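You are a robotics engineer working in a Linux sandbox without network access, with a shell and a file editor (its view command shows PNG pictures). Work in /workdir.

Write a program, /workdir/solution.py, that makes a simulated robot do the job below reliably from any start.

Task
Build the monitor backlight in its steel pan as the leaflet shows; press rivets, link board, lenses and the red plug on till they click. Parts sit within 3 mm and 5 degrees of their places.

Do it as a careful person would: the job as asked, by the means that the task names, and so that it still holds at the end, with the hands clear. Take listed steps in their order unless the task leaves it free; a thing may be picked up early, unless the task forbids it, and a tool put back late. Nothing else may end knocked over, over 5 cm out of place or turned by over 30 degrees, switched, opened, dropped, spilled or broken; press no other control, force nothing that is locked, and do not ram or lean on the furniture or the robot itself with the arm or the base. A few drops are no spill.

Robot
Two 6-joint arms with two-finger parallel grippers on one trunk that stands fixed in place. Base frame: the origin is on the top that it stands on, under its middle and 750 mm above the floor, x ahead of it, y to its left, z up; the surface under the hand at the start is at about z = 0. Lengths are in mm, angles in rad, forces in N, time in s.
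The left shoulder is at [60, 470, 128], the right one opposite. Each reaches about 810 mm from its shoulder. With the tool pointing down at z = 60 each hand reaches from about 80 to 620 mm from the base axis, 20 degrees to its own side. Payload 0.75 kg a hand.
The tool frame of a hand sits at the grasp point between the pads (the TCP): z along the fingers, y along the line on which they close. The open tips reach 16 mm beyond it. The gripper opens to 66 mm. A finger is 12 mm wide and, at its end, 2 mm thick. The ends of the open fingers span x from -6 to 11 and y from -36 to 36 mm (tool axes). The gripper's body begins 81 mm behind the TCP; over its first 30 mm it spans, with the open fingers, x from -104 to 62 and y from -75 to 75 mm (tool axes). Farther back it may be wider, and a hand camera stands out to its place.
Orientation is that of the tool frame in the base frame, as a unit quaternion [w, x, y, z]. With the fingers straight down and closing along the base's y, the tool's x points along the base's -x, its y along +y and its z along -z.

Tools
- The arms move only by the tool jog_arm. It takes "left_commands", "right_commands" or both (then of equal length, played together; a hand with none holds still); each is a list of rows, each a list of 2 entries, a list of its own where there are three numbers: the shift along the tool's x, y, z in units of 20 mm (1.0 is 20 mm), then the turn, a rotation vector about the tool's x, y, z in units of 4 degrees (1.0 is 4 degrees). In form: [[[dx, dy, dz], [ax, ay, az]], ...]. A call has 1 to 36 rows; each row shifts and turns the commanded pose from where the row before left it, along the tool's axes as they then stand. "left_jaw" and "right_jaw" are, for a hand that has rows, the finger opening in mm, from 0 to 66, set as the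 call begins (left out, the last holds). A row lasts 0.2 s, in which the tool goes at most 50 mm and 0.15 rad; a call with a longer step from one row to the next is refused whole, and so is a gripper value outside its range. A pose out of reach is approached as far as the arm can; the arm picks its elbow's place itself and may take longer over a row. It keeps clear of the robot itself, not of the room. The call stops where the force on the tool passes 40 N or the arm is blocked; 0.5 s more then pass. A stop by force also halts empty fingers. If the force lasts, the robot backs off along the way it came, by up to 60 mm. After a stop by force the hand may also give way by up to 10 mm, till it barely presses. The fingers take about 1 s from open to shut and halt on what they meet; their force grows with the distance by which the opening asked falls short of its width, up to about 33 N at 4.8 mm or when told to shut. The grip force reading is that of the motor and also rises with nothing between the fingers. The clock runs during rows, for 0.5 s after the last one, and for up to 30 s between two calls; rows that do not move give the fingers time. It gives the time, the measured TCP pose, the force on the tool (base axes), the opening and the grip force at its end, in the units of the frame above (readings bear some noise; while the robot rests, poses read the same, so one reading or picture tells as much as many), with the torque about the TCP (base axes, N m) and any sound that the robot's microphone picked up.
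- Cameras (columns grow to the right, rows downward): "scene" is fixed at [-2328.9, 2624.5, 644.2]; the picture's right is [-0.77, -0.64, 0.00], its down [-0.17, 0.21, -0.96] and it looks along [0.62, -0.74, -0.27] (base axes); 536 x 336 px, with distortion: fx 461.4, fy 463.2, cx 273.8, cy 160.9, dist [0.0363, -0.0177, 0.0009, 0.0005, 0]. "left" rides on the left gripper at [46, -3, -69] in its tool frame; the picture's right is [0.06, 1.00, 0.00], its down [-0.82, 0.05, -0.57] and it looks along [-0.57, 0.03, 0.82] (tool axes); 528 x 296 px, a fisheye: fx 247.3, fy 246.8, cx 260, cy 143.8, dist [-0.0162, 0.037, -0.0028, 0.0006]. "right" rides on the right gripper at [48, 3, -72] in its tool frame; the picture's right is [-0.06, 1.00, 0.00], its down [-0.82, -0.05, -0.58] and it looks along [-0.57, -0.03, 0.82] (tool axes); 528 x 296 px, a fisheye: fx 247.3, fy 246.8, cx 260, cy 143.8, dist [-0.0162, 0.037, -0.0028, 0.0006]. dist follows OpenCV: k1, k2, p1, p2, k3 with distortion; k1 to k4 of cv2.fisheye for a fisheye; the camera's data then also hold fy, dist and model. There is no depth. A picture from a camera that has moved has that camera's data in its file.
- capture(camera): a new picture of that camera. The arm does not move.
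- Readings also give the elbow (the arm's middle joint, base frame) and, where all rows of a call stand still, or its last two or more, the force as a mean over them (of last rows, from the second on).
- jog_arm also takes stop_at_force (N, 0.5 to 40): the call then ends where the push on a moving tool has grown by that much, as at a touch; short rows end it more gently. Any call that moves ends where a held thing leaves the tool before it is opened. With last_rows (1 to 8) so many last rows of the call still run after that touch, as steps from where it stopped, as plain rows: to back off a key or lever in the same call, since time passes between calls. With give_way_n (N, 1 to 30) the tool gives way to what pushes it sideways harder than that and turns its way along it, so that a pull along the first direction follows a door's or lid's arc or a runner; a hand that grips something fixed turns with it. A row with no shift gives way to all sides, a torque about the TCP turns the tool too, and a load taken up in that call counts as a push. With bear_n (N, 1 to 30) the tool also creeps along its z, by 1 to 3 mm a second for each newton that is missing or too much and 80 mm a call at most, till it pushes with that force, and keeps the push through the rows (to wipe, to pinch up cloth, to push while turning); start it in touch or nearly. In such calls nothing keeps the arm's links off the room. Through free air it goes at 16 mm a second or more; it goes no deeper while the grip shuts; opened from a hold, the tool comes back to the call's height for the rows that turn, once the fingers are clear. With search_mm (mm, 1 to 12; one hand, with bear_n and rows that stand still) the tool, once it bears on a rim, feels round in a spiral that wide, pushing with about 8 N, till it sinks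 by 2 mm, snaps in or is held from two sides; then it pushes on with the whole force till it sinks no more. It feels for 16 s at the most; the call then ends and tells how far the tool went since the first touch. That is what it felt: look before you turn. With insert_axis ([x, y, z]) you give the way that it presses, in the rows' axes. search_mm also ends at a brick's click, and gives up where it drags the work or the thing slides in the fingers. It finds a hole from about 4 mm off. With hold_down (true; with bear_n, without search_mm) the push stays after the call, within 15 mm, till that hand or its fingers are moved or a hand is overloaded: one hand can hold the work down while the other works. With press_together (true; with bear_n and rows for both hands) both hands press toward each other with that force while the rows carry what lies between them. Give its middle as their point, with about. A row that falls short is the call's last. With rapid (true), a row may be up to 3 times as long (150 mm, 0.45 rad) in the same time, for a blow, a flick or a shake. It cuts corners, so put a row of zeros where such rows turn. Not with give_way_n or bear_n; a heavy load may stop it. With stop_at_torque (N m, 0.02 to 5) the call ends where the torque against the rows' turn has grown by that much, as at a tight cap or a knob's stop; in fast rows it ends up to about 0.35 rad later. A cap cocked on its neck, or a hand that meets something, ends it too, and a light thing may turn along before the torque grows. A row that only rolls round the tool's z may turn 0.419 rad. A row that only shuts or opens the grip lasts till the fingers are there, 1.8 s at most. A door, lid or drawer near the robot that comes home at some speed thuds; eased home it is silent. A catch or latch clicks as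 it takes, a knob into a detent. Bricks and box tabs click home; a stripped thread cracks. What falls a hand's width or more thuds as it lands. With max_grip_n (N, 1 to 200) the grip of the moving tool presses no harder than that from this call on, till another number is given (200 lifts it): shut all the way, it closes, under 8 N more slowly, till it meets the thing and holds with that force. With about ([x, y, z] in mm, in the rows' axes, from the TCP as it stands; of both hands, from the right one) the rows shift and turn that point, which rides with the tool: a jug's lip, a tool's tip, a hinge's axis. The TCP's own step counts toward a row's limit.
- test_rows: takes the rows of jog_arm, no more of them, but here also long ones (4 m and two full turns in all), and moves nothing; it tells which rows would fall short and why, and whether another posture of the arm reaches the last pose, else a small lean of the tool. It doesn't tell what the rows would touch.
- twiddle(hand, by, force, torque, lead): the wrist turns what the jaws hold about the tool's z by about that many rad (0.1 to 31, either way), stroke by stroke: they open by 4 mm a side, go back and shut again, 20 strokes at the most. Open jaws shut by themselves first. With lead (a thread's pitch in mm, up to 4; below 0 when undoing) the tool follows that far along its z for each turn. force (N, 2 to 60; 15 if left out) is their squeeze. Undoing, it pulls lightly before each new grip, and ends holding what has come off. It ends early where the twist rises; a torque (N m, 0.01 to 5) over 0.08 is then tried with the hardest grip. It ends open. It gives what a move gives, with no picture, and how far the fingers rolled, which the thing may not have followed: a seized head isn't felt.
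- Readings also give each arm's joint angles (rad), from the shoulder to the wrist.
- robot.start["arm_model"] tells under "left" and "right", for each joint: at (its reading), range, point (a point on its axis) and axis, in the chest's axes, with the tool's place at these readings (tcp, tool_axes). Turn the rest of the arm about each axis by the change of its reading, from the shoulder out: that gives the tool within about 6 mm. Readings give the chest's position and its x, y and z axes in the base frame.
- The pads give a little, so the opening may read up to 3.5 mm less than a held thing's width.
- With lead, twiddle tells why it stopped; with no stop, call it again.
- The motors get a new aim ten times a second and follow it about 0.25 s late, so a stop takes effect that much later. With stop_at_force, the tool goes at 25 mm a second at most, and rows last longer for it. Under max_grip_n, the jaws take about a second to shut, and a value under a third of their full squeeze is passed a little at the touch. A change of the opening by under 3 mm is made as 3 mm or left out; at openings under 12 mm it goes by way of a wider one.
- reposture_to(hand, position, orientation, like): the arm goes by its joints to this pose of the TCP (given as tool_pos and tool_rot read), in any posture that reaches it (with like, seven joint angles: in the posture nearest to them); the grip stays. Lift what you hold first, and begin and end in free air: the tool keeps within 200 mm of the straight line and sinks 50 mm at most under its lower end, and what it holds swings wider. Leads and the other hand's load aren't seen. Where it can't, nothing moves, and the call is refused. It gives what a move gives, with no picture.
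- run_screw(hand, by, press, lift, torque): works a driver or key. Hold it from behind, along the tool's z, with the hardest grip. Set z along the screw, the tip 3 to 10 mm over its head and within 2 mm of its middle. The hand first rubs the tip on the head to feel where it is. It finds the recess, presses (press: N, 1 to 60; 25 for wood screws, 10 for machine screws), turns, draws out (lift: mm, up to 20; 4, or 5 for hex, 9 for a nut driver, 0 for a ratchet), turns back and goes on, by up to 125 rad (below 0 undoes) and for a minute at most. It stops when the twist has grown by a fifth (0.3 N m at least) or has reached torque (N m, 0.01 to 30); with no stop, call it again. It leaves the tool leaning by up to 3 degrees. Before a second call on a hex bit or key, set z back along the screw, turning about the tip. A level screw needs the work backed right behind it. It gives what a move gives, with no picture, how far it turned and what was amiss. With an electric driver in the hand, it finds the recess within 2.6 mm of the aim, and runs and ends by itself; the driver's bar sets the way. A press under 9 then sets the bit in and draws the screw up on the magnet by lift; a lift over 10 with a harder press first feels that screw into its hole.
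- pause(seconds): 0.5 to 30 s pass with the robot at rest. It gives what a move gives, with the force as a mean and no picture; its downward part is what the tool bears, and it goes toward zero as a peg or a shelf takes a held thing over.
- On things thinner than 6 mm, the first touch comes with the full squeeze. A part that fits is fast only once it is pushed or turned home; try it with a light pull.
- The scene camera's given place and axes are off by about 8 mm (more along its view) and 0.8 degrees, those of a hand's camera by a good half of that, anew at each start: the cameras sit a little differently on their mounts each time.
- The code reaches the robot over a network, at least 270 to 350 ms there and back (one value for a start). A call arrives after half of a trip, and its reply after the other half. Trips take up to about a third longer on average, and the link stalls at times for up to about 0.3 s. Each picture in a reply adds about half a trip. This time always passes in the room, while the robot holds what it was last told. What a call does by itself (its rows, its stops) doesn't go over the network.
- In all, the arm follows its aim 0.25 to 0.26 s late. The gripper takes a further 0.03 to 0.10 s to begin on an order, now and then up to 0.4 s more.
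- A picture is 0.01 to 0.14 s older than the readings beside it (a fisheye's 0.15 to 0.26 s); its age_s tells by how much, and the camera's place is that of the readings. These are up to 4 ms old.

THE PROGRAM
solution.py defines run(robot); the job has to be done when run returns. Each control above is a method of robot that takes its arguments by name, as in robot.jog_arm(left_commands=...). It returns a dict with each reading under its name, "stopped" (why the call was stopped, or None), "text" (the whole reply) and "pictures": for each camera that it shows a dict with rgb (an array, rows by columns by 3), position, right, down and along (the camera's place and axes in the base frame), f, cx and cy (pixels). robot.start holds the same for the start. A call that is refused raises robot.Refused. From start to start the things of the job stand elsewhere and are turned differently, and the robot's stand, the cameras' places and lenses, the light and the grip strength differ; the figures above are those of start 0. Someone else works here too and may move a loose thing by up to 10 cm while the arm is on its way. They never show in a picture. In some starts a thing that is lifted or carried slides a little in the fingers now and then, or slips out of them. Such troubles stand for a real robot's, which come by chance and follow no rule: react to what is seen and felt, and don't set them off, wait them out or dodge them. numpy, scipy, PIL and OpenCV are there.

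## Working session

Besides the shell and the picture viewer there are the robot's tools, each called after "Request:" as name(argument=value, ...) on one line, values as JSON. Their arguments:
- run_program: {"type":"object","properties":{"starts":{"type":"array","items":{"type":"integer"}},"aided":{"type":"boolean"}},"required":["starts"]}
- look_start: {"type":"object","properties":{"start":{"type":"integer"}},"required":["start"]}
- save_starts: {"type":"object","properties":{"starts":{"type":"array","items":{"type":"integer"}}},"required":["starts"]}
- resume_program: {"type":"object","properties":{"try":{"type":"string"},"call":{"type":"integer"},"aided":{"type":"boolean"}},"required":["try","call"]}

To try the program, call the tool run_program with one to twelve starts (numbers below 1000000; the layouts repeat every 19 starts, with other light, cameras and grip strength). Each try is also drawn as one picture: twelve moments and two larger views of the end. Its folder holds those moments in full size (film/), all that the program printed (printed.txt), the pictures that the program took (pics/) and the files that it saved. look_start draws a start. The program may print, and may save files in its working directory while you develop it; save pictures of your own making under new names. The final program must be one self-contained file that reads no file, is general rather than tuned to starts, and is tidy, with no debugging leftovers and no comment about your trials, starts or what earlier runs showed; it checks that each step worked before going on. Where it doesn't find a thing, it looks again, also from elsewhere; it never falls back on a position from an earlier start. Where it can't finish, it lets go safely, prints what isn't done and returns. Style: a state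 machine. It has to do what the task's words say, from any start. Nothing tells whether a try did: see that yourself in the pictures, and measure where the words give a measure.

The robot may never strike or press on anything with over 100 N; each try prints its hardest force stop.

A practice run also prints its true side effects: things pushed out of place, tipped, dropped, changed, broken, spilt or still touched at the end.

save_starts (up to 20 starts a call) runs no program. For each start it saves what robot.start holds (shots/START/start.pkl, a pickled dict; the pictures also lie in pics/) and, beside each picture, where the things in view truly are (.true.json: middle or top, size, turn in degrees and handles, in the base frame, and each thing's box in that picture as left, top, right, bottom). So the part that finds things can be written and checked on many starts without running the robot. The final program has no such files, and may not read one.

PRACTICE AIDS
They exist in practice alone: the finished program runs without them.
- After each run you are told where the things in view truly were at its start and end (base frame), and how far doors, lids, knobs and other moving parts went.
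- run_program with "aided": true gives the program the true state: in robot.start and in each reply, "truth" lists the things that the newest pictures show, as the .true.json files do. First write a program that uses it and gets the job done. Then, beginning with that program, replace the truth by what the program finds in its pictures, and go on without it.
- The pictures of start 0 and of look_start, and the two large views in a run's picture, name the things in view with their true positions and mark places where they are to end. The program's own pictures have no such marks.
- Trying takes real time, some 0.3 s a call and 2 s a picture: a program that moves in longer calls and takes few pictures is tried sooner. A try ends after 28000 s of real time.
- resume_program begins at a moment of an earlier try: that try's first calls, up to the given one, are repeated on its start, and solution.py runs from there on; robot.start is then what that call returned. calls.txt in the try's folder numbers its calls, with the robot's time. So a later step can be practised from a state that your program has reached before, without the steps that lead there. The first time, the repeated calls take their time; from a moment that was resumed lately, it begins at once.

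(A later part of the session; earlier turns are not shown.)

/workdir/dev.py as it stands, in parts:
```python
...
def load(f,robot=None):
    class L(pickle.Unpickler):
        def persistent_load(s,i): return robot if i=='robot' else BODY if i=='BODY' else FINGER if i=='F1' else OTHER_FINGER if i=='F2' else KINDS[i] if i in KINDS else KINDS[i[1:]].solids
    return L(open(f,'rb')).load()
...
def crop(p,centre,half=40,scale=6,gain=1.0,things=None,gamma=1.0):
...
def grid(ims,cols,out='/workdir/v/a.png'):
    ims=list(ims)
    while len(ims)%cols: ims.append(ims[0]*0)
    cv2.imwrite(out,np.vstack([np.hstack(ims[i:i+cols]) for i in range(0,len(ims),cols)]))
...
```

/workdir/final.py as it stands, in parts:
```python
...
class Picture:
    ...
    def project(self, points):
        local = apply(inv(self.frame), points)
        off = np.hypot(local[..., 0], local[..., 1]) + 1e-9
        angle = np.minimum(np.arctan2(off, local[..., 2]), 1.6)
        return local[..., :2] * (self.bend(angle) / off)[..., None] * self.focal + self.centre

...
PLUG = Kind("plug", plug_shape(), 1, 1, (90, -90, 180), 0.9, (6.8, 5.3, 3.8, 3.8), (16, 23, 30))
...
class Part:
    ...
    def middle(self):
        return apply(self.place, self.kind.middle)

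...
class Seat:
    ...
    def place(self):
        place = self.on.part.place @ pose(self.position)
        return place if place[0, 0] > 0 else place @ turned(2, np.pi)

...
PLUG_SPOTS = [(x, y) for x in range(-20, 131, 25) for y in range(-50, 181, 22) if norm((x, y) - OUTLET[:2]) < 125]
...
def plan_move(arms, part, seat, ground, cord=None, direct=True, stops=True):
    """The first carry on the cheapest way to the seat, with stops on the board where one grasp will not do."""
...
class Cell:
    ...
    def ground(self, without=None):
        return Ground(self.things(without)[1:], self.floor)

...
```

```bash
cd /workdir && cat src/k_job.py
```

```text
from j_work import *
# ---------------------------------------------------------------- the job


class State(Enum):
    CALIBRATE = auto()      # find the kit, and each arm's errors
    SURVEY = auto()         # look over the table for parts that are not known
    CHOOSE = auto()         # take the next seat, and a part for it or one that is in the way
    INSPECT = auto()        # look closely at that part
    GRASP = auto()
    LAY = auto()            # put it down on the board, to take it anew or to have it out of the way
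    ALIGN = auto()          # hold it over its seat and measure both
    FIT = auto()            # feel it into its seat
    PUSH = auto()           # push it home
    LINE_UP = auto()        # swing a bar, by the rivet that is in its hole, till that hole is over the pan's
    CHECK = auto()          # see that it has stayed there
    PRESS = auto()          # push it home with the fingertips
    AUDIT = auto()          # look over the whole build
    RECOVER = auto()        # after a move that was stopped or a part that slipped
    GIVE_UP = auto()
    FINISH = auto()


# How often a state may come up on the way to one seat.
PATIENCE = {State.CALIBRATE: 3, State.SURVEY: 6, State.CHOOSE: 24, State.INSPECT: 24, State.ALIGN: 14,
            State.RECOVER: 10}
TAPS, ROUNDS, SWINGS, PRESSES, AUDITS = 8, 4, 4, 2, 3


class Job:
    def __init__(self, robot):
        self.cell = Cell(robot)
        self.seats = self.cell.seats
        self.seat = self.part = self.move = self.cord = None
        self.arm, self.pictures = self.cell.arms[0], []
        self.visits = dict.fromkeys(State, 0)
        self.rounds = self.swings = self.presses = self.audits = self.progress = 0

    def run(self, state=State.CALIBRATE):
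        while state:
            self.visits[state] += 1
            if self.visits[state] > PATIENCE.get(state, np.inf):
                state = State.GIVE_UP
            try:
                state = getattr(self, state.name.lower())()
            except Interrupted as reason:
                print(f"{state.name.capitalize()} was interrupted: {reason}")
                state = {State.GIVE_UP: State.FINISH, State.FINISH: None}.get(state, State.RECOVER)
        undone = [seat.kind.name for seat in self.seats if not seat.part]
        print(f"Not done: {', '.join(undone)}." if undone else "The backlight is built.")

    @property
    def clicked(self):
        return self.cell.link.clicked

    @property
    def height(self):
        """How high the held part is above its target."""
        return (self.arm.tip @ self.arm.hold - self.move.target)[2, 3]

    def shun(self):
        """Has the present part taken in another way next time."""
        if self.move and self.move.part is self.part:
            self.part.shunned.append((self.move.arm.side, self.move.pick))

    def calibrate(self):
        cell, self.pictures = self.cell, []
        for arm in cell.arms[::-1]:
            cell.park(arm)
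        for arm in cell.arms:
            pictures = cell.calibrate(arm, 15 + 25 * (self.visits[State.CALIBRATE] - 1))
            cell.park(arm)
            if not pictures:
                return State.CALIBRATE
            self.pictures += pictures
        cell.floor = Ground([(KIT, np.eye(4))] + surroundings(cell.arms))
        return State.SURVEY

    def survey(self):
        cell, again = self.cell, self.visits[State.SURVEY] - 1
        spots = np.array(OVERVIEWS + WIDER_VIEWS * (again > 0)) + 35 * about(2, 2.4 * again)[:2, 0] * (again > 0)
        pictures, self.pictures = self.pictures + cell.overviews(spots, 25 * (again % 3) * (-1) ** again), []
        if again > 2:
            cell.refuted = []
        cell.take_stock(pictures)
        return State.SURVEY if not again and any(cell.missing(kind) for kind in LOOKS) else State.CHOOSE

    def choose(self):
        cell, self.presses = self.cell, 0
        self.seat = next((seat for seat in self.seats if not seat.part), None)
        if not self.seat:
            return State.AUDIT
        loose = [part for part in cell.parts if not part.seated]
        parts = ([part for part in loose if part.in_pan and len(part.shunned) < 4]
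                 or [part for part in loose if part.kind is self.seat.kind])
        if not parts:
            return State.SURVEY
        self.part = min(parts, key=self.effort) if len(parts) > 1 else parts[0]
        return State.INSPECT

    def effort(self, part):
        if part.kind is not self.seat.kind:
            return -1.0
        move = plan_move(self.cell.arms, part, self.seat.place, self.cell.ground(part), stops=False)
        return min(move.cost if move else np.inf, 2 * REGRASP) + 2.0 * len(part.shunned)

    def inspect(self):
        cell, part, expected = self.cell, self.part, self.part.middle
        pictures = cell.close_views(part, (0, 0, 40, -40)[self.visits[State.INSPECT] % 4])
        if not cell.find_again(part, pictures):
            cell.doubt(part)
            cell.parts.remove(part)
            self.pictures = pictures
            return State.SURVEY
        if norm(part.middle - expected) > 15:
            return State.INSPECT
        if not self.seat.on.part:
            return State.CHOOSE
        if part.kind is PLUG:
            pictures += cell.overviews([(part.middle[:2] + 2 * OUTLET[:2]) / 3 + (20, 0)])
            part.place, self.cord = trace_cord(part.place, pictures, cell.ground(part))
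        else:
            self.cord = cord_near(part, pictures)
        if part.kind is not self.seat.kind:
            if not part.in_pan:
                return State.CHOOSE
        elif self.seat.holds(part.place):
            if part.home or part.kind is BAR:
                return self.accept()
            if self.presses < PRESSES:
                return State.PRESS
        return State.GRASP

    def grasp(self):
        cell, part, ground = self.cell, self.part, self.cell.ground(self.part)
        wanted = part.kind is self.seat.kind
        goal = self.seat.place if wanted else next(s for s in self.seats if s.kind is part.kind).drawn
        move = self.move = plan_move(cell.arms, part, goal, ground, self.cord, direct=wanted)
        if not move:
            part.shunned.append((None, np.eye(4)))
            return State.CHOOSE
        arm = self.arm = move.arm
        note("plan", arm.side, move.final, move.cost, [round(np.arctan2(t[2, 0], -t[2, 2]) / DEG) for t in (move.pick, move.target @ move.grasp)], move.opening, move.target[:3, 3])
        way = part.kind.way_out(move.pick)
        cell.travel(arm, shifted(move.pick, 32 * way), jaw=move.opening + 10 * (part.kind is not PLUG))
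        arm.lower(shifted(move.pick, 23 * way), way=way)
        merit, place = confirm(part.kind, part.place, [cell.look(arm)], cell.things(part),
                               (1.5, 1.5, 0.2, 0.01, 0.01, 0.05))
        if merit < GLIMPSED:
            self.shun()
            return State.INSPECT
        part.place, move.pick = place, place @ inv(part.place) @ move.pick
        for leeway in (1.8, 1.8, 4.5):
            arm.lower(shifted(move.pick, -0.2 * EZ), 13, way, move.opening)
            note("at", arm.tip[:3, 3] - move.pick[:3, 3])
            if norm((arm.tip - move.pick)[:3, 3]) < leeway:
                arm.jaws(0)
                break
        note("grip", arm.opening, move.width)
        if abs(arm.opening - (move.width - 1.2)) > 1.5:
            self.shun()
            if arm.opening < 3:
                cell.doubt(part)
            arm.jaws(move.opening)
            arm.rise(30, way)
            return State.INSPECT
        off = log6(inv(arm.tip) @ move.pick)
        arm.load, arm.gripped, arm.hold = part, arm.opening, exp6(off * [1, 0, 1, 0, 1, 0]) @ inv(move.grasp)
        self.rounds, self.presses, cell.link.clicked, part.home = 0, 0, False, False
        return State.ALIGN if move.final else State.LAY

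    def lay(self):
        arm = self.arm
        tip = self.move.target @ inv(arm.hold)
        self.cell.travel(arm, shifted(tip, 20 * EZ))
        arm.lower(shifted(tip, 11 * EZ))
        arm.lower(shifted(tip, -0.5 * EZ), 4)
        note("laid", arm.tip[:3, 3] - tip[:3, 3])
        self.part.laid.append(self.move.target)
        self.let_go()
        return State.INSPECT

    def put_back(self):
        """Makes the place where the part was taken its target again."""
        move, arm = self.move, self.arm
        place = move.pick @ arm.hold
        sunk = self.cell.ground().gap(apply(place, self.part.kind.points), 0)
        move.final, move.target, move.release = False, shifted(place, max(-sunk, 0) * EZ), move.opening
        self.shun()
        return State.LAY

    def let_go(self, force=0.0):
        """Opens the fingers, while they still bear down with this force, and rises."""
        arm = self.arm
        arm.load.place, arm.load = arm.tip @ arm.hold, None
        arm.bear(force)
        arm.jaws(self.move.release)
        arm.rise(36 if self.part.kind is PLUG else 28, self.part.kind.way_out(arm.tip))

    def align(self):
        cell, arm, seat = self.cell, self.arm, self.seat
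        self.rounds, self.swings = self.rounds + 1, 0
        if self.rounds > ROUNDS:
            return self.put_back()
        tip = shifted(self.move.target @ inv(arm.hold), (seat.kind.entry + (6, 9)[self.rounds % 2 == 0]) * EZ)
        cell.travel(arm, shifted(tip, 9 * EZ))
        arm.lower(tip)
        picture, hold = cell.look(arm), arm.hold
        held, borne = cell.see_load(arm, picture), cell.see_seat(picture, seat)
        if seat.kind is RIVET and (not borne and self.rounds > 1 or abs(seat.astray) > 4):
            seat.on.part.seated, seat.on.part = False, None
            return self.put_back()
        if not (held and borne):
            return State.ALIGN
        for tilt in (0, 3, -3, 6, -6):
            self.move.target = seat.like(self.part.place) @ pose(rotation=rot(arm.hold[1, :3] * tilt * DEG))
            if has_room(arm, cell.ground(), shifted(self.move.target @ inv(arm.hold), 0.8 * seat.kind.engaged * EZ)):
                note("tilt", tilt)
                return State.ALIGN if norm(rotvec(inv(hold) @ arm.hold)) > 0.3 else State.FIT
        return self.put_back()

    def fit(self):
        arm, kind = self.arm, self.seat.kind
        tip, caught, self.seat.tried = self.move.target @ inv(arm.hold), kind.caught, True
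        search, low = Search(kind, tip, 0.7 + 0.3 * self.rounds), kind.engaged - 1.5
        for _ in range(TAPS):
            aim = search.best()
            over = arm.lower(shifted(tip, (*aim, low)), max(kind.entry + 3, caught + 4.5) - low)
            landed = arm.tip
            note("tap", aim, (over - tip)[:3, 3], (landed - tip)[:3, 3])
            if self.height > caught and not self.clicked:
                arm.bear(kind.forces[0])
                note("trial", (arm.tip - tip)[:3, 3], self.clicked)
            yields = (landed - arm.tip)[2, 3] > 0.35
            if kind is PLUG and yields and caught < self.height < caught + 0.9 and not self.clicked:
                arm.bear(kind.forces[1])
                note("trial", (arm.tip - tip)[:3, 3], self.clicked)
            if self.height < caught or self.clicked:
                return State.PUSH
            search.missed([(place - tip)[:2, 3] for place in (over, landed)])
            caught = max(caught, self.height - 1.8)
        return State.ALIGN

    def push(self):
        arm, kind, start = self.arm, self.seat.kind, self.arm.tip
        for force in kind.forces:
            tipping = kind is PLUG and norm((arm.tip - start)[:2, 3]) > 2.5
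            if not (self.clicked or tipping) and self.height > (1 if kind is BAR else -1.5):
                arm.bear(force)
                note("push", force, (arm.tip @ arm.hold - self.move.target)[:3, 3], self.clicked)
        if self.clicked or (self.plug_is_in() if kind is PLUG else self.height < kind.firm):
            self.let_go(2 if kind is BAR else 5)
            return State.CHECK
        if kind is RIVET and self.height < kind.caught and self.swings < SWINGS:
            return State.LINE_UP
        return State.ALIGN

    def plug_is_in(self):
        """Whether the plug is seen to be in its socket; as it can tip in the fingers, their height won't tell."""
        arm = self.arm
        arm.bear(5)
        seen = self.cell.see_load(arm, self.cell.look(arm))
        note("in?", seen, log6(inv(self.seat.place) @ arm.tip @ arm.hold) * np.repeat([1, 1 / DEG], 3), self.seat.holds(arm.tip @ arm.hold))
        return seen and self.seat.holds(arm.tip @ arm.hold)

    def line_up(self):
        cell, arm, seat = self.cell, self.arm, self.seat
        self.swings += 1
        arm.bear(0)
        cell.see_seat(cell.look(arm), seat)
        shift = -np.clip(seat.astray, -1.5, 1.5) if abs(seat.astray) > 0.35 else 0.6 * (-1) ** self.swings
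        before = arm.tip
        arm.slide((shift, 0, 0.4))
        seat.on.part.place = swung(seat.on.part.place, (arm.tip - before)[0, 3])
        return State.PUSH

    def check(self):
        cell, part = self.cell, self.part
        part.place, part.home = self.seat.like(part.place), self.clicked
        if part.home:                       # a plug may have clicked askew, and is pressed square
            return State.PRESS if part.kind is PLUG and not self.presses else self.accept()
        if part.kind is BAR or self.presses:
            return State.INSPECT
        merit, place = confirm(part.kind, part.place, [cell.look(self.arm)], cell.things(part),
                               (0.7, 0.7, 0.7, 0.01, 0.01, 0.01))
        if merit < FOUND + 0.2 or not self.seat.holds(place):
            return State.INSPECT
        part.place = place
        return State.PRESS

    def accept(self):
        """The part is home in its seat. A bar can swing there till its rivet is in."""
        part, seat = self.part, self.seat
        if part.kind is RIVET:
            seat.on.part.place = seat.on.place
        if part.kind is BAR:
            part.place = swung(seat.place, apply(inv(seat.place) @ part.place, (0, BOSS_Y, 0))[0])
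        else:
            part.place = seat.like(part.place)
        part.seated, seat.part, self.cell.link.clicked = True, part, False
        taken = sum(bool(each.part) for each in self.seats)
        if taken > self.progress:
            self.progress, self.visits = taken, dict.fromkeys(State, 0)
        return State.CHOOSE

    def press(self):
        cell, part, kind = self.cell, self.part, self.part.kind
        self.presses, cell.link.clicked = self.presses + 1, part.home
        top = np.r_[part.place[:2, 3], self.seat.place[2, 3] + kind.points[:, 2].max()]
        headings, leans = (v.ravel() for v in np.meshgrid(np.arange(24) * np.pi / 12, np.array([0, -15, -30]) * DEG))
        rotations = pointing(headings, leans)
        tips = pose(top - 4.95 * rotations[..., 0] * (leans < 0)[:, None], rotations)
        costs = np.array([rate_hand(arm, cell.ground(), tips) + 2 * (leans < 0) for arm in cell.arms])
        side, best = np.unravel_index(costs.argmin(), costs.shape)
        if not np.isfinite(costs[side, best]):
            return State.INSPECT
        arm, tip = cell.arms[side], tips[best]
        self.arm = arm
        cell.travel(arm, shifted(tip, 22 * EZ), jaw=7)
        arm.lower(shifted(tip, 13 * EZ))
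        arm.lower(shifted(tip, (kind.engaged - 1.5) * EZ), 5)
        note("poke", arm.tip[:3, 3] - tip[:3, 3])
        stands_out = arm.tip[2, 3] - tip[2, 3] > max(kind.firm, kind.engaged) + 2
        for force in () if stands_out else (23, 32):
            arm.bear(force)
            note("poke", force, arm.tip[:3, 3] - tip[:3, 3], self.clicked)
            if self.clicked or arm.tip[2, 3] < tip[2, 3] - 2.5:
                break
        arm.bear(0)
        arm.rise(14)
        arm.rise(16, jaw=40)
        return State.INSPECT if stands_out else State.CHECK

    def audit(self):
        cell, self.audits = self.cell, self.audits + 1
        pictures = cell.overviews(((0, -60), (0, 55)))
        for seat in self.seats if self.audits <= AUDITS else ():
            part = seat.part
            if any(other.on is seat for other in self.seats):
                continue
            if not best_views(pictures, part.middle, 1):
                pictures += cell.close_views(part)
            merit, place = confirm(part.kind, part.place, best_views(pictures, part.middle, 2), cell.things(part),
                                   (1, 1, 0.7, 0.01, 0.01, 0.01))
            note("audit", part.kind.name, merit)
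            if merit < GLIMPSED or not seat.holds(place):
                self.seat, self.part, seat.part, part.seated = seat, part, None, False
                return State.INSPECT
        return State.FINISH

    def recover(self):
        cell, arm, part = self.cell, self.arm, self.part
        if cell.floor is None:
            return State.CALIBRATE
        cell.link.call("pause", seconds=0.6)
        if arm.load and self.clicked:
            self.let_go(5)
        elif arm.slipped:
            part.place, arm.load = dropped(part.kind, arm.tip @ arm.hold, cell.ground()), None
        for each in cell.arms:
            if each.tip[2, 3] < TRAVEL - 5:
                if not each.load:
                    each.jaws(each.opening + 5)
                each.rise(TRAVEL - each.tip[2, 3])
        if arm.load:
            return State.ALIGN if self.move.final else State.LAY
        if part not in cell.parts or part.seated:
            return State.CHOOSE
        if self.clicked and part.kind is self.seat.kind:
            return State.CHECK
        self.shun()
        return State.INSPECT

    def give_up(self):
        if self.arm.load:
            self.put_back()
            self.lay()
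        return State.FINISH

    def finish(self):
        for arm in self.cell.arms:
            self.cell.park(arm)


def run(robot):
    Job(robot).run()
```

```bash
cd /workdir && cat src/j_work.py; cat src/c_shapes.py | sed -n 55,107p
```

```text
from i_find import *
# ---------------------------------------------------------------- the two arms at the kit

# The first pictures: the left TCP's x, y, z, heading and lean in the base frame; the right one mirrors it.
FIRST_VIEWS = ((270, 200, 200, -10, 20), (330, 130, 170, -75, 15), (260, 30, 160, -110, 5),
               (250, 60, 130, 20, 10), (300, 170, 130, -40, -10))
OVERVIEWS = ((-50, -190), (-50, -320), (110, -320), (120, -170), (120, -20), (90, 130), (0, 215), (-90, 0))
WIDER_VIEWS = ((0, -40), (-150, -170), (-70, -420), (60, -420), (190, -330), (110, 260), (-100, 250), (-150, 100))
FOUND = 0.45            # the least merit of a part that is really there
GLIMPSED = 0.3          # the same for a part that is expected, and may be half hidden


class Cell:
    """Both arms, what is known of the parts, and the ways to look and move among them."""

    def __init__(self, robot):
        self.link = Link(robot)
        self.arms = [Arm("left", self.link), Arm("right", self.link)]
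        self.pan = Part(PAN, np.eye(4), seated=True)
        self.parts, self.seats = [self.pan], list_seats(self.pan)
        self.floor = None
        self.refuted = []           # (kind, middle) where a closer look or the fingers found no such part

    def other(self, arm):
        return self.arms[arm is self.arms[0]]

    def things(self, without=None):
        held = [arm.load for arm in self.arms]
        return [(KIT, np.eye(4))] + [part.thing for part in self.parts if part is not without and part not in held]

    def landmarks(self):
        return [(KIT, np.eye(4))] + [part.thing for part in self.parts if part.seated and part.kind in (PAN, BAR)]

    def ground(self, without=None):
        return Ground(self.things(without)[1:], self.floor)

    def missing(self, kind):
        return kind.count - sum(part.kind is kind for part in self.parts)

    def snap(self, arm):
        picture = Picture(self.link.call("capture", camera=arm.side)["pictures"][arm.side])
        picture.joints, picture.opening, picture.blur = arm.joints, arm.opening, arm.blur
        place_picture(arm, picture)
        return picture

    def look(self, arm):
        """A picture, with its colours balanced and its pose checked against the kit."""
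        picture, other = self.snap(arm), self.other(arm)
        hand = [(solids, other.tip @ place) for solids, place in fingers(other.opening) + [(BODY, np.eye(4))]]
        if arm.load:
            arm.load.place = arm.tip @ arm.hold
        picture.hiding = hand + [each.load.thing for each in self.arms if each.load]
        factors = picture.balance(self.things())
        if factors is None:
            picture.tint(arm.colours)
        else:
            arm.colours = factors
        fit = fit_camera(picture, self.landmarks(), (1.5, 1.5, 1.5, 0.008, 0.008, 0.008), ((2, 3), (1, 3), (1, 2)))
        if fit.support > 0.35 and fit.count > 80:
            arm.sightings.append((picture.joints, picture.frame @ FOCUS, 2 * fit.cover))
            arm.calibrate()
        place_picture(arm, picture)
        if fit.count > 80:
            fit_camera(picture, self.landmarks(), (0.3, 0.3, 0.3, 0.002, 0.002, 0.002), ((1, 2),))
        picture.hiding = hand
        return picture

    def calibrate(self, arm, lift):
        """Finds the kit and the arm's errors from pictures of the kit as it is delivered. Gives them if they agree."""
        side, pictures = -arm.sign, []
        kit = self.landmarks() + [(BAR.solids, pose((0, y, REST_TOP), about(2, np.pi / 2))) for y in REST_YS]
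        for x, y, z, heading, lean in FIRST_VIEWS:
            tcp = pose((x, side * y, z + lift), pointing(side * heading * DEG, lean * DEG))
            arm.follow([arm.solve(tcp)], jaw=66, rest=1)
            pictures.append(self.snap(arm))
        fit_mount(arm, pictures)
        if fit_arm(arm, pictures, kit) < 3:
            return []
        arm.blur = fit_blur(pictures, kit)
        return pictures

    def park(self, arm):
        spot = arm.base @ pose((270, -arm.sign * 340, 130), pointing(arm.sign * 0.55))
        if norm(arm.tip[:3, 3] - spot[:3, 3]) > 40:
            if self.floor is None:
                arm.follow([arm.joints_for(spot)])
            else:
                self.swing(arm, spot)
            arm.anchor()

    def travel(self, arm, tip, **options):
        self.park(self.other(arm))
        self.swing(arm, tip, **options)

    def swing(self, arm, tip, **options):
        """Rises, goes over whatever lies between, and comes down to the pose."""
        ground, start, carries_plug = self.ground(), arm.tip, arm.load and arm.load.kind is PLUG
        if not carries_plug:
            ground.add(CORD_ROOM, pose((0, 0, 25 * self.seats[-1].tried)))
        points = np.r_[BODY_POINTS, FINGER_POINTS[::3] + FINGER_WAYS[::3] * arm.opening]
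        if arm.load:
            points = np.r_[points, apply(arm.hold, arm.load.kind.points[::4])]
        ends = [t if t[2, 3] > TRAVEL - 14 else raised(t) for t in (start, tip)]
        first, last = arm.joints_near(ends)
        count = 1 + int(max(np.abs(last - first).max() / 0.12, norm(tip[:3, 3] - start[:3, 3]) / 30))
        tips = np.array([arm.tip_at(q) for q in np.linspace(first, last, count + 1)])
        level = np.linspace(ends[0][2, 3], ends[1][2, 3], count + 1)
        tips = shifted(tips, np.maximum(level - tips[:, 2, 3], 0)[:, None] * EZ)
        if carries_plug and count > 2:
            offsets = arch(ends[0][:3, 3], ends[1][:3, 3], np.linspace(0, 1, count + 1)) - tips[:, :3, 3]
            arches = (shifted(tips, share * offsets) for share in (1, 0.8, 0.6, 0.4, 0.2))
            tips = next((each for each in arches if np.isfinite(strain(arm, each)).all()), tips)
        lifts = np.clip(14 - ground.gap(spread_out(tips, points), 8), 0, 90) * (count > 1)
        lifts = (lifts[:, None] - 12 * np.abs(np.subtract.outer(*[np.arange(count + 1)] * 2))).max(0)
        tips = list(shifted(tips, lifts[:, None] * EZ))
        arm.follow(arm.joints_near(line(start, tips[0]) + tips[1:] + line(tips[-1], tip)), **options)

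    @staticmethod
    def facing(arm, point):
        return np.arctan2(*(point - apply(arm.base, arm.shoulder))[1::-1])

    def viewpoint(self, arm, point, ground, lean, heading, ahead):
        """A pose near the given lean and heading that has the point so far ahead of the fingers, and its cost."""
        turns, leans = (v.ravel() for v in np.meshgrid(np.arange(-150, 151, 15), np.arange(-35, 41, 5)))
        rotations = pointing(self.facing(arm, point) + turns * DEG, leans * DEG)
        tips = pose(point - rotations @ ahead, rotations)
        tips = shifted(tips, np.maximum(TRAVEL - 10 - tips[:, 2, 3], 0)[:, None] * EZ)
        costs = 0.4 * rate_hand(arm, ground, tips) + ((leans - lean) / 33) ** 2 + ((turns - heading) / 81) ** 2
        costs[finger_gap(ground, tips, np.full(len(tips), 66.0), 8) < 6] = np.inf
        return tips[costs.argmin()], costs.min()

    def views(self, point, angles, ahead):
        """Pictures of a point, one for each (lean, heading), by the arm that is better placed."""
        ground, point = self.ground(), np.array(point, float)
        plans = [[self.viewpoint(arm, point, ground, *pair, ahead) for pair in angles] for arm in self.arms]
        costs = [np.mean([min(cost, 20) for _, cost in plan]) + 0.002 * norm(arm.tip[:3, 3] - point)
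                 for arm, plan in zip(self.arms, plans)]
        arm, pictures = self.arms[np.argmin(costs)], []
        for tip, cost in plans[np.argmin(costs)]:
            if np.isfinite(cost):
                self.travel(arm, tip, jaw=66, rest=1)
                pictures.append(self.look(arm))
        return pictures

    def close_views(self, part, turn=0):
        if part.kind is BAR:
            return self.views(part.middle, ((-22, 35 + turn), (12, -20 + turn)), (-12, 0, 85))
        return self.views(part.middle, ((-30, 45 + turn), (20, turn), (-18, -40 + turn)), (-6, 0, 45))

    def overviews(self, spots, turn=0):
        return [picture for spot in spots for picture in self.views((*spot, 10), [(20, turn)], (-30, 0, 100))]

    def sockets(self, kind):
        """Where such a part may stand upright: in a holder, or in a seat that is not known to be taken."""
        return HOLDERS.get(kind, []) + [seat.place for seat in self.seats
                                        if seat.kind is kind and seat.tried and seat.on.part and not seat.part]

    def credit(self, kind, sightings):
        """The sightings that are to be believed, the best first; those in places that proved empty count less."""
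        rated = []
        for merit, place in sightings:
            doubts = sum(k is kind and norm(spot - apply(place, kind.middle)) < 9 for k, spot in self.refuted)
            rated.append((merit - 0.25 * min(doubts, 2), place))
        return [place for merit, place in sorted(rated, key=merit_of, reverse=True) if merit > FOUND]

    def take_stock(self, pictures):
        """Adds the parts that are missing, as far as the pictures show them; large ones come first."""
        for kinds in ((BAR, LINK, PLUG), (LENS, RIVET)):
            kinds = [kind for kind in kinds if self.missing(kind)]
            traces = Traces(shown(kinds[-1], pictures), self.things(), self.floor) if kinds else None
            for kind in kinds:
                for place in self.credit(kind, traces.sightings(kind, self.missing(kind) + 2, self.sockets(kind))):
                    part = Part(kind, place)
                    known = any(norm(other.middle - part.middle) <= 10 for other in self.parts if not other.seated)
                    if self.missing(kind) and not known:
                        self.parts.append(part)

    def find_again(self, part, pictures):
        """Corrects the part's place by close pictures. Gives whether they show it near where it was."""
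        traces = Traces(shown(part.kind, pictures), self.things(part), self.floor)
        found = self.credit(part.kind, traces.sightings(part.kind, 2, self.sockets(part.kind), part.place))
        if found:
            part.place = found[0]
        return bool(found)

    def doubt(self, part):
        self.refuted.append((part.kind, part.middle))

    def see_load(self, arm, picture):
        """Finds where the held part sits between the fingers, also if it has slid. Gives whether it is seen."""
        kind, pads, things = arm.load.kind, arm.tip @ pose((0, 0, -1.5)), self.things()
        turn, expected = 0.02 if kind is BAR else 0.05, arm.tip @ arm.hold
        picture, core = shown(kind, [picture])[0], apply(expected, kind.core)
        patch = Patch(picture, core, kind.reach + 9, things, True)

        def fitted(start, pivot, sigma):
            fit = Fit([picture], [(kind.solids, start)], things, pivot, sigma, ((2, 4), (1, 3), (1, 2)), 2.0)
            return 0.6 * fit.support + patch.gain(kind.solids, fit.motion @ start), fit.support, fit.motion @ start

        slides = ((0, 0, 0), (2.5, 1.3, 0), (-2.5, -1.3, 0), (0, 3, 0), (0, 0, 4), (0, 0, -4))
        tried = [fitted(pads @ exp6(np.array([x, 0, z, 0, pitch * turn, 0.0])) @ inv(pads) @ expected, pads,
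                        (0.6, 0.4, 0.45, 0.01, turn, 0.02)) for x, z, pitch in slides]
        best = max(tried, key=merit_of)
        _, support, place = best if best[0] > tried[0][0] + (0.15 if kind is PLUG else 0.22) else tried[0]
        if kind is PLUG:                    # the cord, or a push beside the socket, can tip it by any angle
            rough, pivot = Patch(picture, core, kind.reach + 9, things, False), pose(core, pads[:3, :3])
            shifts = np.outer(np.linspace(-6, 6, 9), unit(np.cross(core - picture.frame[:3, 3], pads[:3, 1])))
            for tipped in pivot @ turned(1, np.arange(-108, 109, 12) * DEG) @ inv(pivot) @ expected:
                start = max((shifted(tipped, shift) for shift in shifts), key=lambda p: rough.gain(kind.solids, p))
                middle = pose(apply(start, kind.core), pads[:3, :3])
                tried.append(fitted(start, middle, (1.5, 0.4, 1.5, 0.01, 0.1, 0.02)))
            far = np.array([norm(rotvec(inv(expected) @ each[2])) > 0.3 for each in tried])
            winner = np.argmax([each[0] for each in tried] - 0.07 * far)
            _, support, place = tried[winner] if far[winner] else (0, support, place)
        note("held", support, log6(inv(pads) @ place @ inv(expected) @ pads) * np.repeat([1, 1 / DEG], 3))
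        if support > 0.3:
            arm.load.place, arm.hold = place, inv(arm.tip) @ place
        return support > 0.3

    def see_seat(self, picture, seat):
        """Finds where the pan has got to in its jig, then the seat's bearer if it has play. Gives whether it shows."""
        built, bearer, pivot = [part for part in self.parts if part.seated], seat.on.part, pose(seat.place[:3, 3])
        rigid = [part for part in built if part is not bearer or seat.kind is not RIVET]
        others = self.things()[:1] + [part.thing for part in self.parts if part not in rigid]
        fit = Fit([picture], [part.thing for part in rigid], others, pivot, (0.6, 0.6, 0.1, 0.0005, 0.0005, 0.004),
                  ((1, 3), (1, 2)))
        for part in built:
            part.place = fit.motion @ part.place
        note("pan", fit.support, fit.count, fit.twist[:2], self.pan.place[:2, 3])
        if seat.kind not in (RIVET, PLUG) or fit.support < 0.3:
            return fit.support > 0.3
        start = swung(seat.on.place, seat.astray) if seat.kind is RIVET else seat.on.like(bearer.place)
        others = self.things()[:1] + [part.thing for part in self.parts if part is not bearer]
        fit = Fit([picture], [(bearer.kind.solids, start)], others, pivot, (0.8, 0.3, 0.05, 0.0005, 0.0005, 0.006),
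                  ((1, 4), (1, 2)), 2.0)
        if fit.support > 0.58:
            bearer.place = fit.motion @ start
        note("bearer", fit.support, fit.count, fit.twist[:3], "off", seat.place[:3, 3] - seat.drawn[:3, 3])
        return fit.support > 0.58 or seat.kind is PLUG
    """Origin under its middle, y toward the brass blade."""
    solids = [box((-9.2, 9.2), (-100, 100), (0, 3), "white"),
              box((-2.9, 2.9), (BLADE_Y - 1.1, BLADE_Y + 1.1), (3, 8.5), "brass")]
    solids += [peg(0, y, 2.1, 2.9, 3.02, "hole") for y in (PIN_Y, BOSS_Y)]
    for y in LED_YS:
        solids += [peg(0, y, 3.85, 3, 5.1, "white"), box((-1.6, 1.6), (y - 1.6, y + 1.6), (6, 6.12), "yellow")]
    return solids


def rivet_shape():
    """Origin under the head, z up through it."""
    return [lathe(0, 0, [(5.3, 0), (5.9, 0.6), (5.9, 8.4), (5.3, 9)], "black"),
            lathe(0, 0, [(1.3, -6.9), (1.9, -5.9), (1.9, 0)], "black")]


def link_shape():
    """Origin under the middle of the green board, x along it, z toward the plug's socket."""
    solids = [box((-44, 44), (-8, 8), (0, 1.9), "green"), box((-9.1, 9.1), (-5.4, 5.4), (1.9, 9.8), "cream"),
              box((-6.5, 6.5), (-2.7, 2.7), (9.7, 9.82), "hole"), peg(0, 0, 4.7, -6.9, 0, "cream")]
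    return solids + [box((x - 6.1, x + 6.1), (-4.5, 4.5), (-7, 0), "cream") for x in (-RIB_X, RIB_X)]


def lens_shape():
    """Origin in the middle of its flat side, which has the hole; z toward the dome."""
    return [lathe(0, 0, [(8.4, 0), (8.4, 7.3), (7.9, 8.0), (6.5, 9.0), (3.5, 10)], "lens"),
            peg(0, 0, 4.15, -0.02, 0.1, "lens")]


def plug_shape():
    """Origin where the nose leaves the body, z away from the nose, x toward the cord."""
    half, corners = np.array([8.95, 5.9, 6.43]), box((-1, 1), (-1, 1), (-1, 1), "red").points
    body = [corner * (half - 0.7 * (1 - face)) + half * EZ for corner in corners for face in np.eye(3)]
    return [Solid(body, "red"), box((-6.1, 6.1), (-2.1, 2.1), (-6.8, 0), "cream")]


def finger_shape():
    """The finger on the +y side, shut. Origin between the fingers' ends, axes those of the tool."""
    def block(profile, ys):
        return [(x, y, z) for x, z in profile for y in ys]
    waist = block(((12.8, -40), (-19.2, -40)), (3.93, 19.4))
    return [Solid(block(((4.95, 0), (-4.95, 0)), (-0.05, 1.6)) + waist, "finger"),
            Solid(waist + block(((19, -56), (-31, -71)), (5, 24)), "finger", False),
            Solid(block(((18, -54), (24, -58), (26, -64), (24, -72), (16, -100), (-30, -100), (-31, -71)), (5, 27)),
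                  "finger", False),
            Solid(block(((14, -73), (-28, -73), (14, -110), (-28, -110)), (7, 42)), "finger", False)]


KIT, FINGER = kit_shape(), finger_shape()
OTHER_FINGER = [Solid(s.points * [1, -1, 1], "finger", s.tracked) for s in FINGER]


def fingers(opening):
    return [(FINGER, pose((0, opening / 2, 0))), (OTHER_FINGER, pose((0, -opening / 2, 0)))]
```

```bash
cd /workdir && cat t118.py; cat t119.py; cat dev.py | head -150; cat stub.py; ls /tmp/re_*.pkl; ls t1[12]*.py
```

```text
from dev import *
ims=[]
for st,ns,guess in ((57383,(664,666,672,674,676),(110,113,21)),(57383,(613,615,617,621),(110,20,15)),(57000,(784,786,788,793),(102,20,20)),(57000,(700,702,704,706),(52,140,13))):
    job,pics=rebuild('036',st,ns); c=job.cell; c.take_stock(pics); part=c.parts[-1]; print(part.kind.name,c.find_again(part,pics))
    part.place,cord=trace_cord(part.place,pics,c.ground(part)); print(part.middle.round(1),'axes',part.place[:3,:3].T.round(2).tolist())
    job.part,job.cord,job.seat=part,cord,job.seats[-1]; save((job,pics),f'/tmp/re_{st}_{ns[0]}.pkl')
    for p in pics[:3]:
        im=crop(p,part.middle,(55,40),3.6,gamma=.75,things=[part.thing]); u=p.project(part.middle)
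        for x,y in (p.project(cord.points)-u+(55,40))*3.6: cv2.circle(im,(int(x),int(y)),1,(0,255,255),-1)
        ims.append(im)
    m=plan_move(c.arms,part,job.seat.place,c.ground(part),cord)
    print('plan',m and (m.arm.side,m.final,round(m.cost,1),m.width,m.opening,m.target[:3,3].round()))
grid(ims,3)
import sys
from dev import *
def cks(d): return sorted((int(os.path.basename(f)[2:].split('_')[0]),os.path.getmtime(f),f.split('_',2)[-1][:-4] if 0 else os.path.basename(f).split('_',1)[1][:-4],f) for f in glob.glob(d+'/ck*.pkl'))
data=[]
for run in sys.argv[1:]:
  for d in sorted(glob.glob(f'/workdir/runs/{run}_start*')):
    WHERE[0]=d; log=open(d+'/log.txt').read().split('\n')
    st=[(l.split()[0],int(l.split('n=')[1].split()[0])) for l in log if l[:1].isupper() and ' plug n=' in l]
    seq=[]
    for name,n in st:
        if name in('GRASP','LAY','ALIGN') and os.path.exists(f'{d}/ck{n}_{name}.pkl'):
            job,_=load(f'{d}/ck{n}_{name}.pkl')
            if name=='GRASP': seq.append(('G',job.part.place,job.cord.points))
            else: seq.append((name[0],job.move.target,job.move.cost,job.arm.side,job.arm.hold))
            if name=='ALIGN': break
    data.append((run,start_number(),seq)); out=[]
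    for a,b in zip(seq,seq[1:]):
        if a[0]=='L' and b[0]=='G':
            out.append(f"L({a[1][0,3]:.0f},{a[1][1,3]:.0f}) c{a[2]:.0f} off{norm(apply(a[1],PLUG.middle)-apply(b[1],PLUG.middle)):.0f} r{(rotvec(inv(a[1])@b[1])/DEG).round().astype(int)}")
        elif a[0]=='G' and b[0]=='G': out.append('g')
        elif b[0]=='A': out.append(f'A c{b[2]:.1f}')
    print(run,start_number()%19,*out)
pickle.dump(data,open('/tmp/lays_'+'_'.join(sys.argv[1:])+'.pkl','wb'))
import sys; sys.path.insert(0,'/workdir/src'); sys.path.insert(0,'/workdir')
import glob,os,importlib
globals().update({k:v for k,v in vars(importlib.import_module(os.path.basename(sorted(glob.glob('/workdir/src/[a-z]_*.py'))[-1])[:-3])).items() if not k.startswith('__')})
import pickle,time,io
np.set_printoptions(suppress=True,linewidth=190,precision=2)
KINDS={k.name:k for k in (PAN,BAR,RIVET,LINK,LENS,PLUG)}; KINDS['bar']=BAR
class Spy:
    """counts and records calls, reports sounds and stops"""
    def __init__(s,robot,n=0,record=False):
        s._r=robot; s.n=n; s.start=robot.start; s.Refused=robot.Refused; s.truth=robot.start.get('truth'); s.clock=0; s.rec=open('replies.pkl','wb') if record else None; s.events=[]
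    def __getattr__(s,name):
        def f(**k):
            try: r=getattr(s._r,name)(**k)
            except s.Refused as e: print('   REFUSED',name,e); s.events.append(f'refused@{s.n}'); raise
            s.n+=1
            if name!='capture': s.clock=r.get('clock')
            if r.get('truth'): s.truth=r['truth']
            if s.rec:
                d=dict(r); d['pictures']={c:{**p,'rgb':cv2.imencode('.png',np.asarray(p['rgb']))[1]} for c,p in (r.get('pictures') or {}).items()}; pickle.dump((s.n,name,k,d),s.rec); s.rec.flush()
            ex={k:v for k,v in r.items() if not k.startswith(('left','right','chest')) and k not in('stopped','text','clock','pictures','taken','truth') and v}
            if ex or r['stopped']:
                print(f'   [call {s.n}]',r['stopped'] or '',ex or '')
                if r['stopped'] or ex!={'heard':'snap'}: s.events.append(f"{str(r['stopped'] or ex.get('heard') or ex)[:28]}@{s.n}")
            return r
        return f
@__import__("functools").lru_cache(1)
def replies(d):
    h=open(d+'/replies.pkl','rb'); out=[]
    while True:
        try: out.append(pickle.load(h))
        except Exception: return out
class Replay:
    class Refused(Exception): pass
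    def __init__(s,d,n): s.R=[e for e in replies(d) if e[0]>n]; s.start={}
    def __getattr__(s,name):
        def f(**k):
            while True:
                n,nm,_,r=s.R.pop(0)
                if nm==name: break
                print('   (replay skips',n,nm,')')
            return {**r,"pictures":{c:{**p,"rgb":cv2.imdecode(p["rgb"],1)} for c,p in r["pictures"].items()}}
        return f
class Dumper(pickle.Pickler):
    def persistent_id(s,o):
        if isinstance(o,Spy): return 'robot'
        if isinstance(o,Kind): return o.name
        if o is BODY: return 'BODY'
        if o is FINGER: return 'F1'
        if o is OTHER_FINGER: return 'F2'
        for k in KINDS.values():
            if o is k.solids: return 'S'+k.name
    def reducer_override(s,o):
        if type(o) is Picture:
            d=dict(vars(o)); d.pop('yuv'); d['rgb']=d['rgb'].astype(np.float16); return _pic,(),d,None,None,_setpic
        if type(o) is Ground:
            import zlib; return _ground,(zlib.compress(o.heights.tobytes(),1),)
        return NotImplemented
def _pic(): return Picture.__new__(Picture)
def _setpic(p,d): p.hiding=[]; p.__dict__.update(d); p.rgb=p.rgb.astype(np.float32); p.tint(1)
def _ground(b):
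    import zlib; g=Ground(); g.heights=np.frombuffer(zlib.decompress(b),np.float32).reshape(g.SIZE).copy(); return g
def save(o,f): 
    with open(f,'wb') as h: Dumper(h).dump(o)
def load(f,robot=None):
    class L(pickle.Unpickler):
        def persistent_load(s,i): return robot if i=='robot' else BODY if i=='BODY' else FINGER if i=='F1' else OTHER_FINGER if i=='F2' else KINDS[i] if i in KINDS else KINDS[i[1:]].solids
    return L(open(f,'rb')).load()
def mark(cell,o=None):
    n=cell.link.robot.n; save(cell if o is None else o,f'at{n}.pkl'); print(f'== call {n} t={cell.link.robot.clock}')
def layout(s):
    import lay
    T=lay.things(s%19); O=np.array([t['centre'] for t in T if 'pan' in t['name']][0],float); O[2]=0
    return [(k,np.array(t['centre'])-O,t) for t in T for k,n in ((RIVET,'rivet'),(LINK,'link'),(LENS,'lens'),(PLUG,'plug')) if n in t['name']]
def show(arm,tag='',ref=None):
    t=arm.tip; print(tag,(t[:3,3]-(0 if ref is None else ref[:3,3])).round(2),'w',arm.opening,'F',arm.reading('wrist_force'))
def crop(p,centre,half=40,scale=6,gain=1.0,things=None,gamma=1.0):
    u,v=p.project(np.array(centre,float)); hx,hy=(half,half) if np.isscalar(half) else half
    M=np.array([[scale,0,(hx-u)*scale],[0,scale,(hy-v)*scale]],float)
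    im=cv2.warpAffine(p.rgb[...,::-1].copy(),M,(int(2*hx*scale),int(2*hy*scale)),flags=cv2.INTER_CUBIC)
    im=np.clip(255*(np.clip(im*gain,0,255)/255)**gamma,0,255).astype(np.uint8)
    if things:
        pts=edge_points(p,things,4/scale)[0]; eye=p.frame[:3,3]
        near=cast(eye,unit(pts-eye),list(things)+p.riders())[0]; pts=pts[near*(np.linalg.norm(pts-eye,axis=1)-.6)<1]
        for x,y in p.project(pts)@M[:,:2].T+M[:,2]:
            if 0<=x<im.shape[1]-1 and 0<=y<im.shape[0]-1: im[int(round(y)),int(round(x))]=(0,255,0)
    return im
def grid(ims,cols,out='/workdir/v/a.png'):
    ims=list(ims)
    while len(ims)%cols: ims.append(ims[0]*0)
    cv2.imwrite(out,np.vstack([np.hstack(ims[i:i+cols]) for i in range(0,len(ims),cols)]))
def ortho(p,z,xs,ys,scale=5,gamma=.8,things=None):
    X,Y=np.meshgrid(np.arange(xs[1],xs[0],-1/scale),np.arange(ys[1],ys[0],-1/scale),indexing='ij')
    px=p.project(np.stack([X,Y,0*X+z],-1)); im=p.sample(px,p.rgb)[...,::-1]*p.inside(px)[...,None]
    im=np.ascontiguousarray(np.clip(255*(np.clip(im,0,255)/255)**gamma,0,255).astype(np.uint8))
    for y in np.arange(np.ceil(ys[0]/10)*10,ys[1],10):
        u=int((ys[1]-y)*scale); cv2.line(im,(u,0),(u,8),(0,0,255)); cv2.putText(im,str(int(y)),(u-10,20),0,.35,(0,0,255))
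    return im
WHERE=[None]
def start_number(): return int((WHERE[0] or os.getcwd()).split('start')[-1].split('_')[0])
def origin():
    import lay
    return np.array([t['centre'] for t in lay.things(start_number()%19) if 'pan' in t['name']][0],float)*[1,1,0]
def true_of(c,part,near=None):
    """(true middle - believed middle, true tilt, true yaw) from the newest picture's truth"""
    word={'link board':'link','light bar':'bar'}.get(part.kind.name,part.kind.name); near=part.middle if near is None else near
    T=[t for t in c.link.robot.truth or [] if word in t['name'] and 'centre' in t]
    if not T: return None
    t=min(T,key=lambda t:norm(t['centre']-origin()-near)); return t['centre']-origin()-near,t.get('tilt'),t.get('yaw')
def surveys():
    fs=glob.glob('/workdir/runs/019_start*/at41.pkl')+glob.glob('/workdir/runs/020_start*/at41.pkl')+glob.glob('/workdir/runs/027_start*/at41.pkl')
    return sorted(((int(f.split('start')[1].split('/')[0]),f) for f in fs),key=lambda e:e[0]%19)
_layout=layout
def layout(s):
    extra={9:[(LENS,np.array([106,-106,12.]),{'yaw':0}),(RIVET,np.array([94,-66,13.]),{'yaw':48})],10:[(LENS,np.array([104,-34,12.]),{'yaw':0})],15:[(RIVET,np.array([141,-118,13.]),{'yaw':13})],16:[(RIVET,np.array([95,-102,13.]),{'yaw':-9})]}
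    return _layout(s)+extra.get(s%19,[])

import functools
@functools.lru_cache(None)
def _origin(s):
    import lay
    return np.array([t['centre'] for t in lay.things(s%19) if 'pan' in t['name']][0],float)*[1,1,0]
def origin(): return _origin(start_number())
SHORT=dict(CALIBRATE='',SURVEY='S',CHOOSE='',INSPECT='i',GRASP='g',LAY='L',ALIGN='a',FIT='f',PUSH='u',LINE_UP='~',CHECK='c',PRESS='P',AUDIT='A',RECOVER='R',GIVE_UP='X',FINISH='.')
TRAIL=[]
def hook(saving=True,until=None):
    for st in State:
        def wrapped(job,st=st,f=getattr(Job,st.name.lower())):
            r=job.cell.link.robot; t0=time.process_time()
            if until and until(job,st): raise SystemExit
            if saving and st not in (State.CALIBRATE,State.SURVEY,State.CHOOSE): save((job,st),f'ck{r.n}_{st.name}.pkl')
            print(f"{st.name} {job.part.kind.name if job.part and st not in (State.CHOOSE,State.SURVEY) else ''} n={r.n} t={r.clock}",flush=True); TRAIL.append(SHORT[st.name])
            out=f(job)
            if st is State.CHOOSE and out is State.INSPECT: TRAIL.append(' '+{BAR:'B',RIVET:'R',LINK:'K',LENS:'L',PLUG:'P'}[job.part.kind]+':')
            if st in (State.INSPECT,State.ALIGN,State.CHECK) and job.part:
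                p=job.part; e=true_of(job.cell,p); print('    belief',p.middle.round(1),'tilt',round(np.arccos(np.clip(p.place[2,2],-1,1))/DEG),'truth',e and e[0].round(1),e and e[1],f'cpu {time.process_time()-t0:.1f}')
            if st is State.SURVEY: print('    parts',*[f"{p.kind.name[:4]}({p.middle[0]:.0f},{p.middle[1]:.0f})" for p in job.cell.parts if not p.seated],f'cpu {time.process_time()-t0:.1f}')
            return out
        setattr(Job,st.name.lower(),wrapped)
    _missed=Search.missed
    def missed(s,o): TRAIL.append('-'); return _missed(s,o)
    Search.missed=missed
def harness(robot,ck=None,until=None,skip=()):
    import traceback
    out=sys.stdout; sys.stdout=open('log.txt','w'); t0=time.time(); err=''
    robot=Spy(robot,int(os.path.basename(ck)[2:].split('_')[0]) if ck else 0,True); hook(True,until)
    try:
        if ck: job,st=load(ck,robot); job.run(st)
        else: job=Job(robot); job.seats[:]=[s for s in job.seats if s.kind not in skip]; job.run()
    except SystemExit: pass
    except Exception: err=traceback.format_exc(); print(err)
import os,sys; os.environ['OPENBLAS_NUM_THREADS']='1'; sys.path.insert(0,'/workdir')
from dev import *
def run(robot):
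    harness(robot)
/tmp/re_57000_700.pkl
/tmp/re_57000_784.pkl
/tmp/re_57383_613.pkl
/tmp/re_57383_664.pkl
t11.py
t110.py
t111.py
t112.py
t113.py
t114.py
t115.py
t116.py
t117.py
t118.py
t119.py
t12.py
t120.py
t121.py
t122.py
t123.py
t124.py
```

```bash
cd /workdir && cat > t125.py <<'E'
from dev import *
ims=[]
for f in ('57383_664','57383_613','57000_784','57000_700'):
    job,pics=load(f'/tmp/re_{f}.pkl'); c=job.cell; part=job.part; cord=job.cord
    print(f,part.middle.round(1),'axes',part.place[:3,:3].T.round(2).tolist())
    for p in pics[:3]:
        im=crop(p,part.middle,(55,40),3.2,gamma=.75,things=[part.thing]); u=p.project(part.middle)
        for x,y in (p.project(cord.points)-u+(55,40))*3.2: cv2.circle(im,(int(x),int(y)),1,(0,255,255),-1)
        ims.append(im)
    t=time.process_time(); m=plan_move(c.arms,part,job.seat.place,c.ground(part),cord)
    print('plan',m and (m.arm.side,m.final,round(m.cost,1),m.width,m.opening,m.target[:3,3].round()),round(time.process_time()-t,1))
grid(ims,3)
print(len(PLUG.grasps),np.unique(PLUG.widths,return_counts=True),len(PLUG_SPOTS))
E
python3 t125.py; python3 t119.py 034 035
```

```text
57383_664 [109.8 112.5  21.1] axes [[0.66, -0.63, -0.4], [-0.72, -0.4, -0.57], [0.2, 0.67, -0.72]]
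plan None 1.9
57383_613 [105.5  31.7  19.1] axes [[-0.99, 0.14, 0.06], [0.08, 0.81, -0.57], [-0.13, -0.56, -0.82]]
plan ('right', False, np.float64(11.7), np.float64(17.8), np.float64(30.8), array([105.,  79.,  13.])) 1.8
57000_784 [107.2  20.6  20.1] axes [[-0.92, 0.29, 0.26], [0.25, 0.95, -0.16], [-0.3, -0.08, -0.95]]
plan ('right', False, np.float64(37.8), np.float64(17.8), np.float64(26.8), array([102.,  38.,  13.])) 1.7
57000_700 [ 52.9 139.5  13.3] axes [[-1.0, -0.06, 0.01], [-0.0, -0.02, -1.0], [0.06, -1.0, 0.02]]
plan ('left', False, np.float64(17.3), np.float64(17.8), np.float64(26.8), array([ 82., 151.,  13.])) 1.7
126 (array([11.8, 17.8, 19.5]), array([18, 72, 36])) 70
034 14 L(80,145) c9 off8 r[ -7  36 -24] A c6.8
034 16 A c3.3
034 17 L(108,126) c13 off2 r[ 6 -3  0] A c4.2
034 18 L(105,35) c9 off1 r[1 0 0] A c2.3
034 0 L(82,151) c18 off5 r[ 2 -4  1] g g g L(108,106) c17 off1 r[  3  -2 180] A c7.1
034 2 L(132,107) c10 off3 r[13 -2  0] A c2.5
034 3 L(80,145) c11 off8 r[-17  38   1] L(78,145) c11 off6 r[-28   9  -2] L(108,60) c13 off8 r[-9  3  3] A c6.1
034 5 A c3.8
034 7 A c4.0
034 9 A c5.1
034 11 L(105,129) c12 off7 r[ 30 -12   3] A c5.7
034 12 L(105,79) c10 off4 r[28  7 -8] A c2.7
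035 0 L(82,151) c18 off4 r[ 2 -6  0] g L(108,60) c18 off12 r[36  5 -2] A c5.0
035 1 A c2.3
035 4 A c2.2
035 6 A c3.8
035 8 A c2.5
035 10 A c3.1
035 11 L(105,129) c12 off7 r[ 26 -12   4] A c6.3
035 12 L(105,79) c10 off4 r[ 25   2 -11] A c3.4
035 13 A c4.3
035 15 A c3.6
035 16 A c3.4
035 18 L(105,35) c9 off1 r[ 2 -2  0] A c2.6
```

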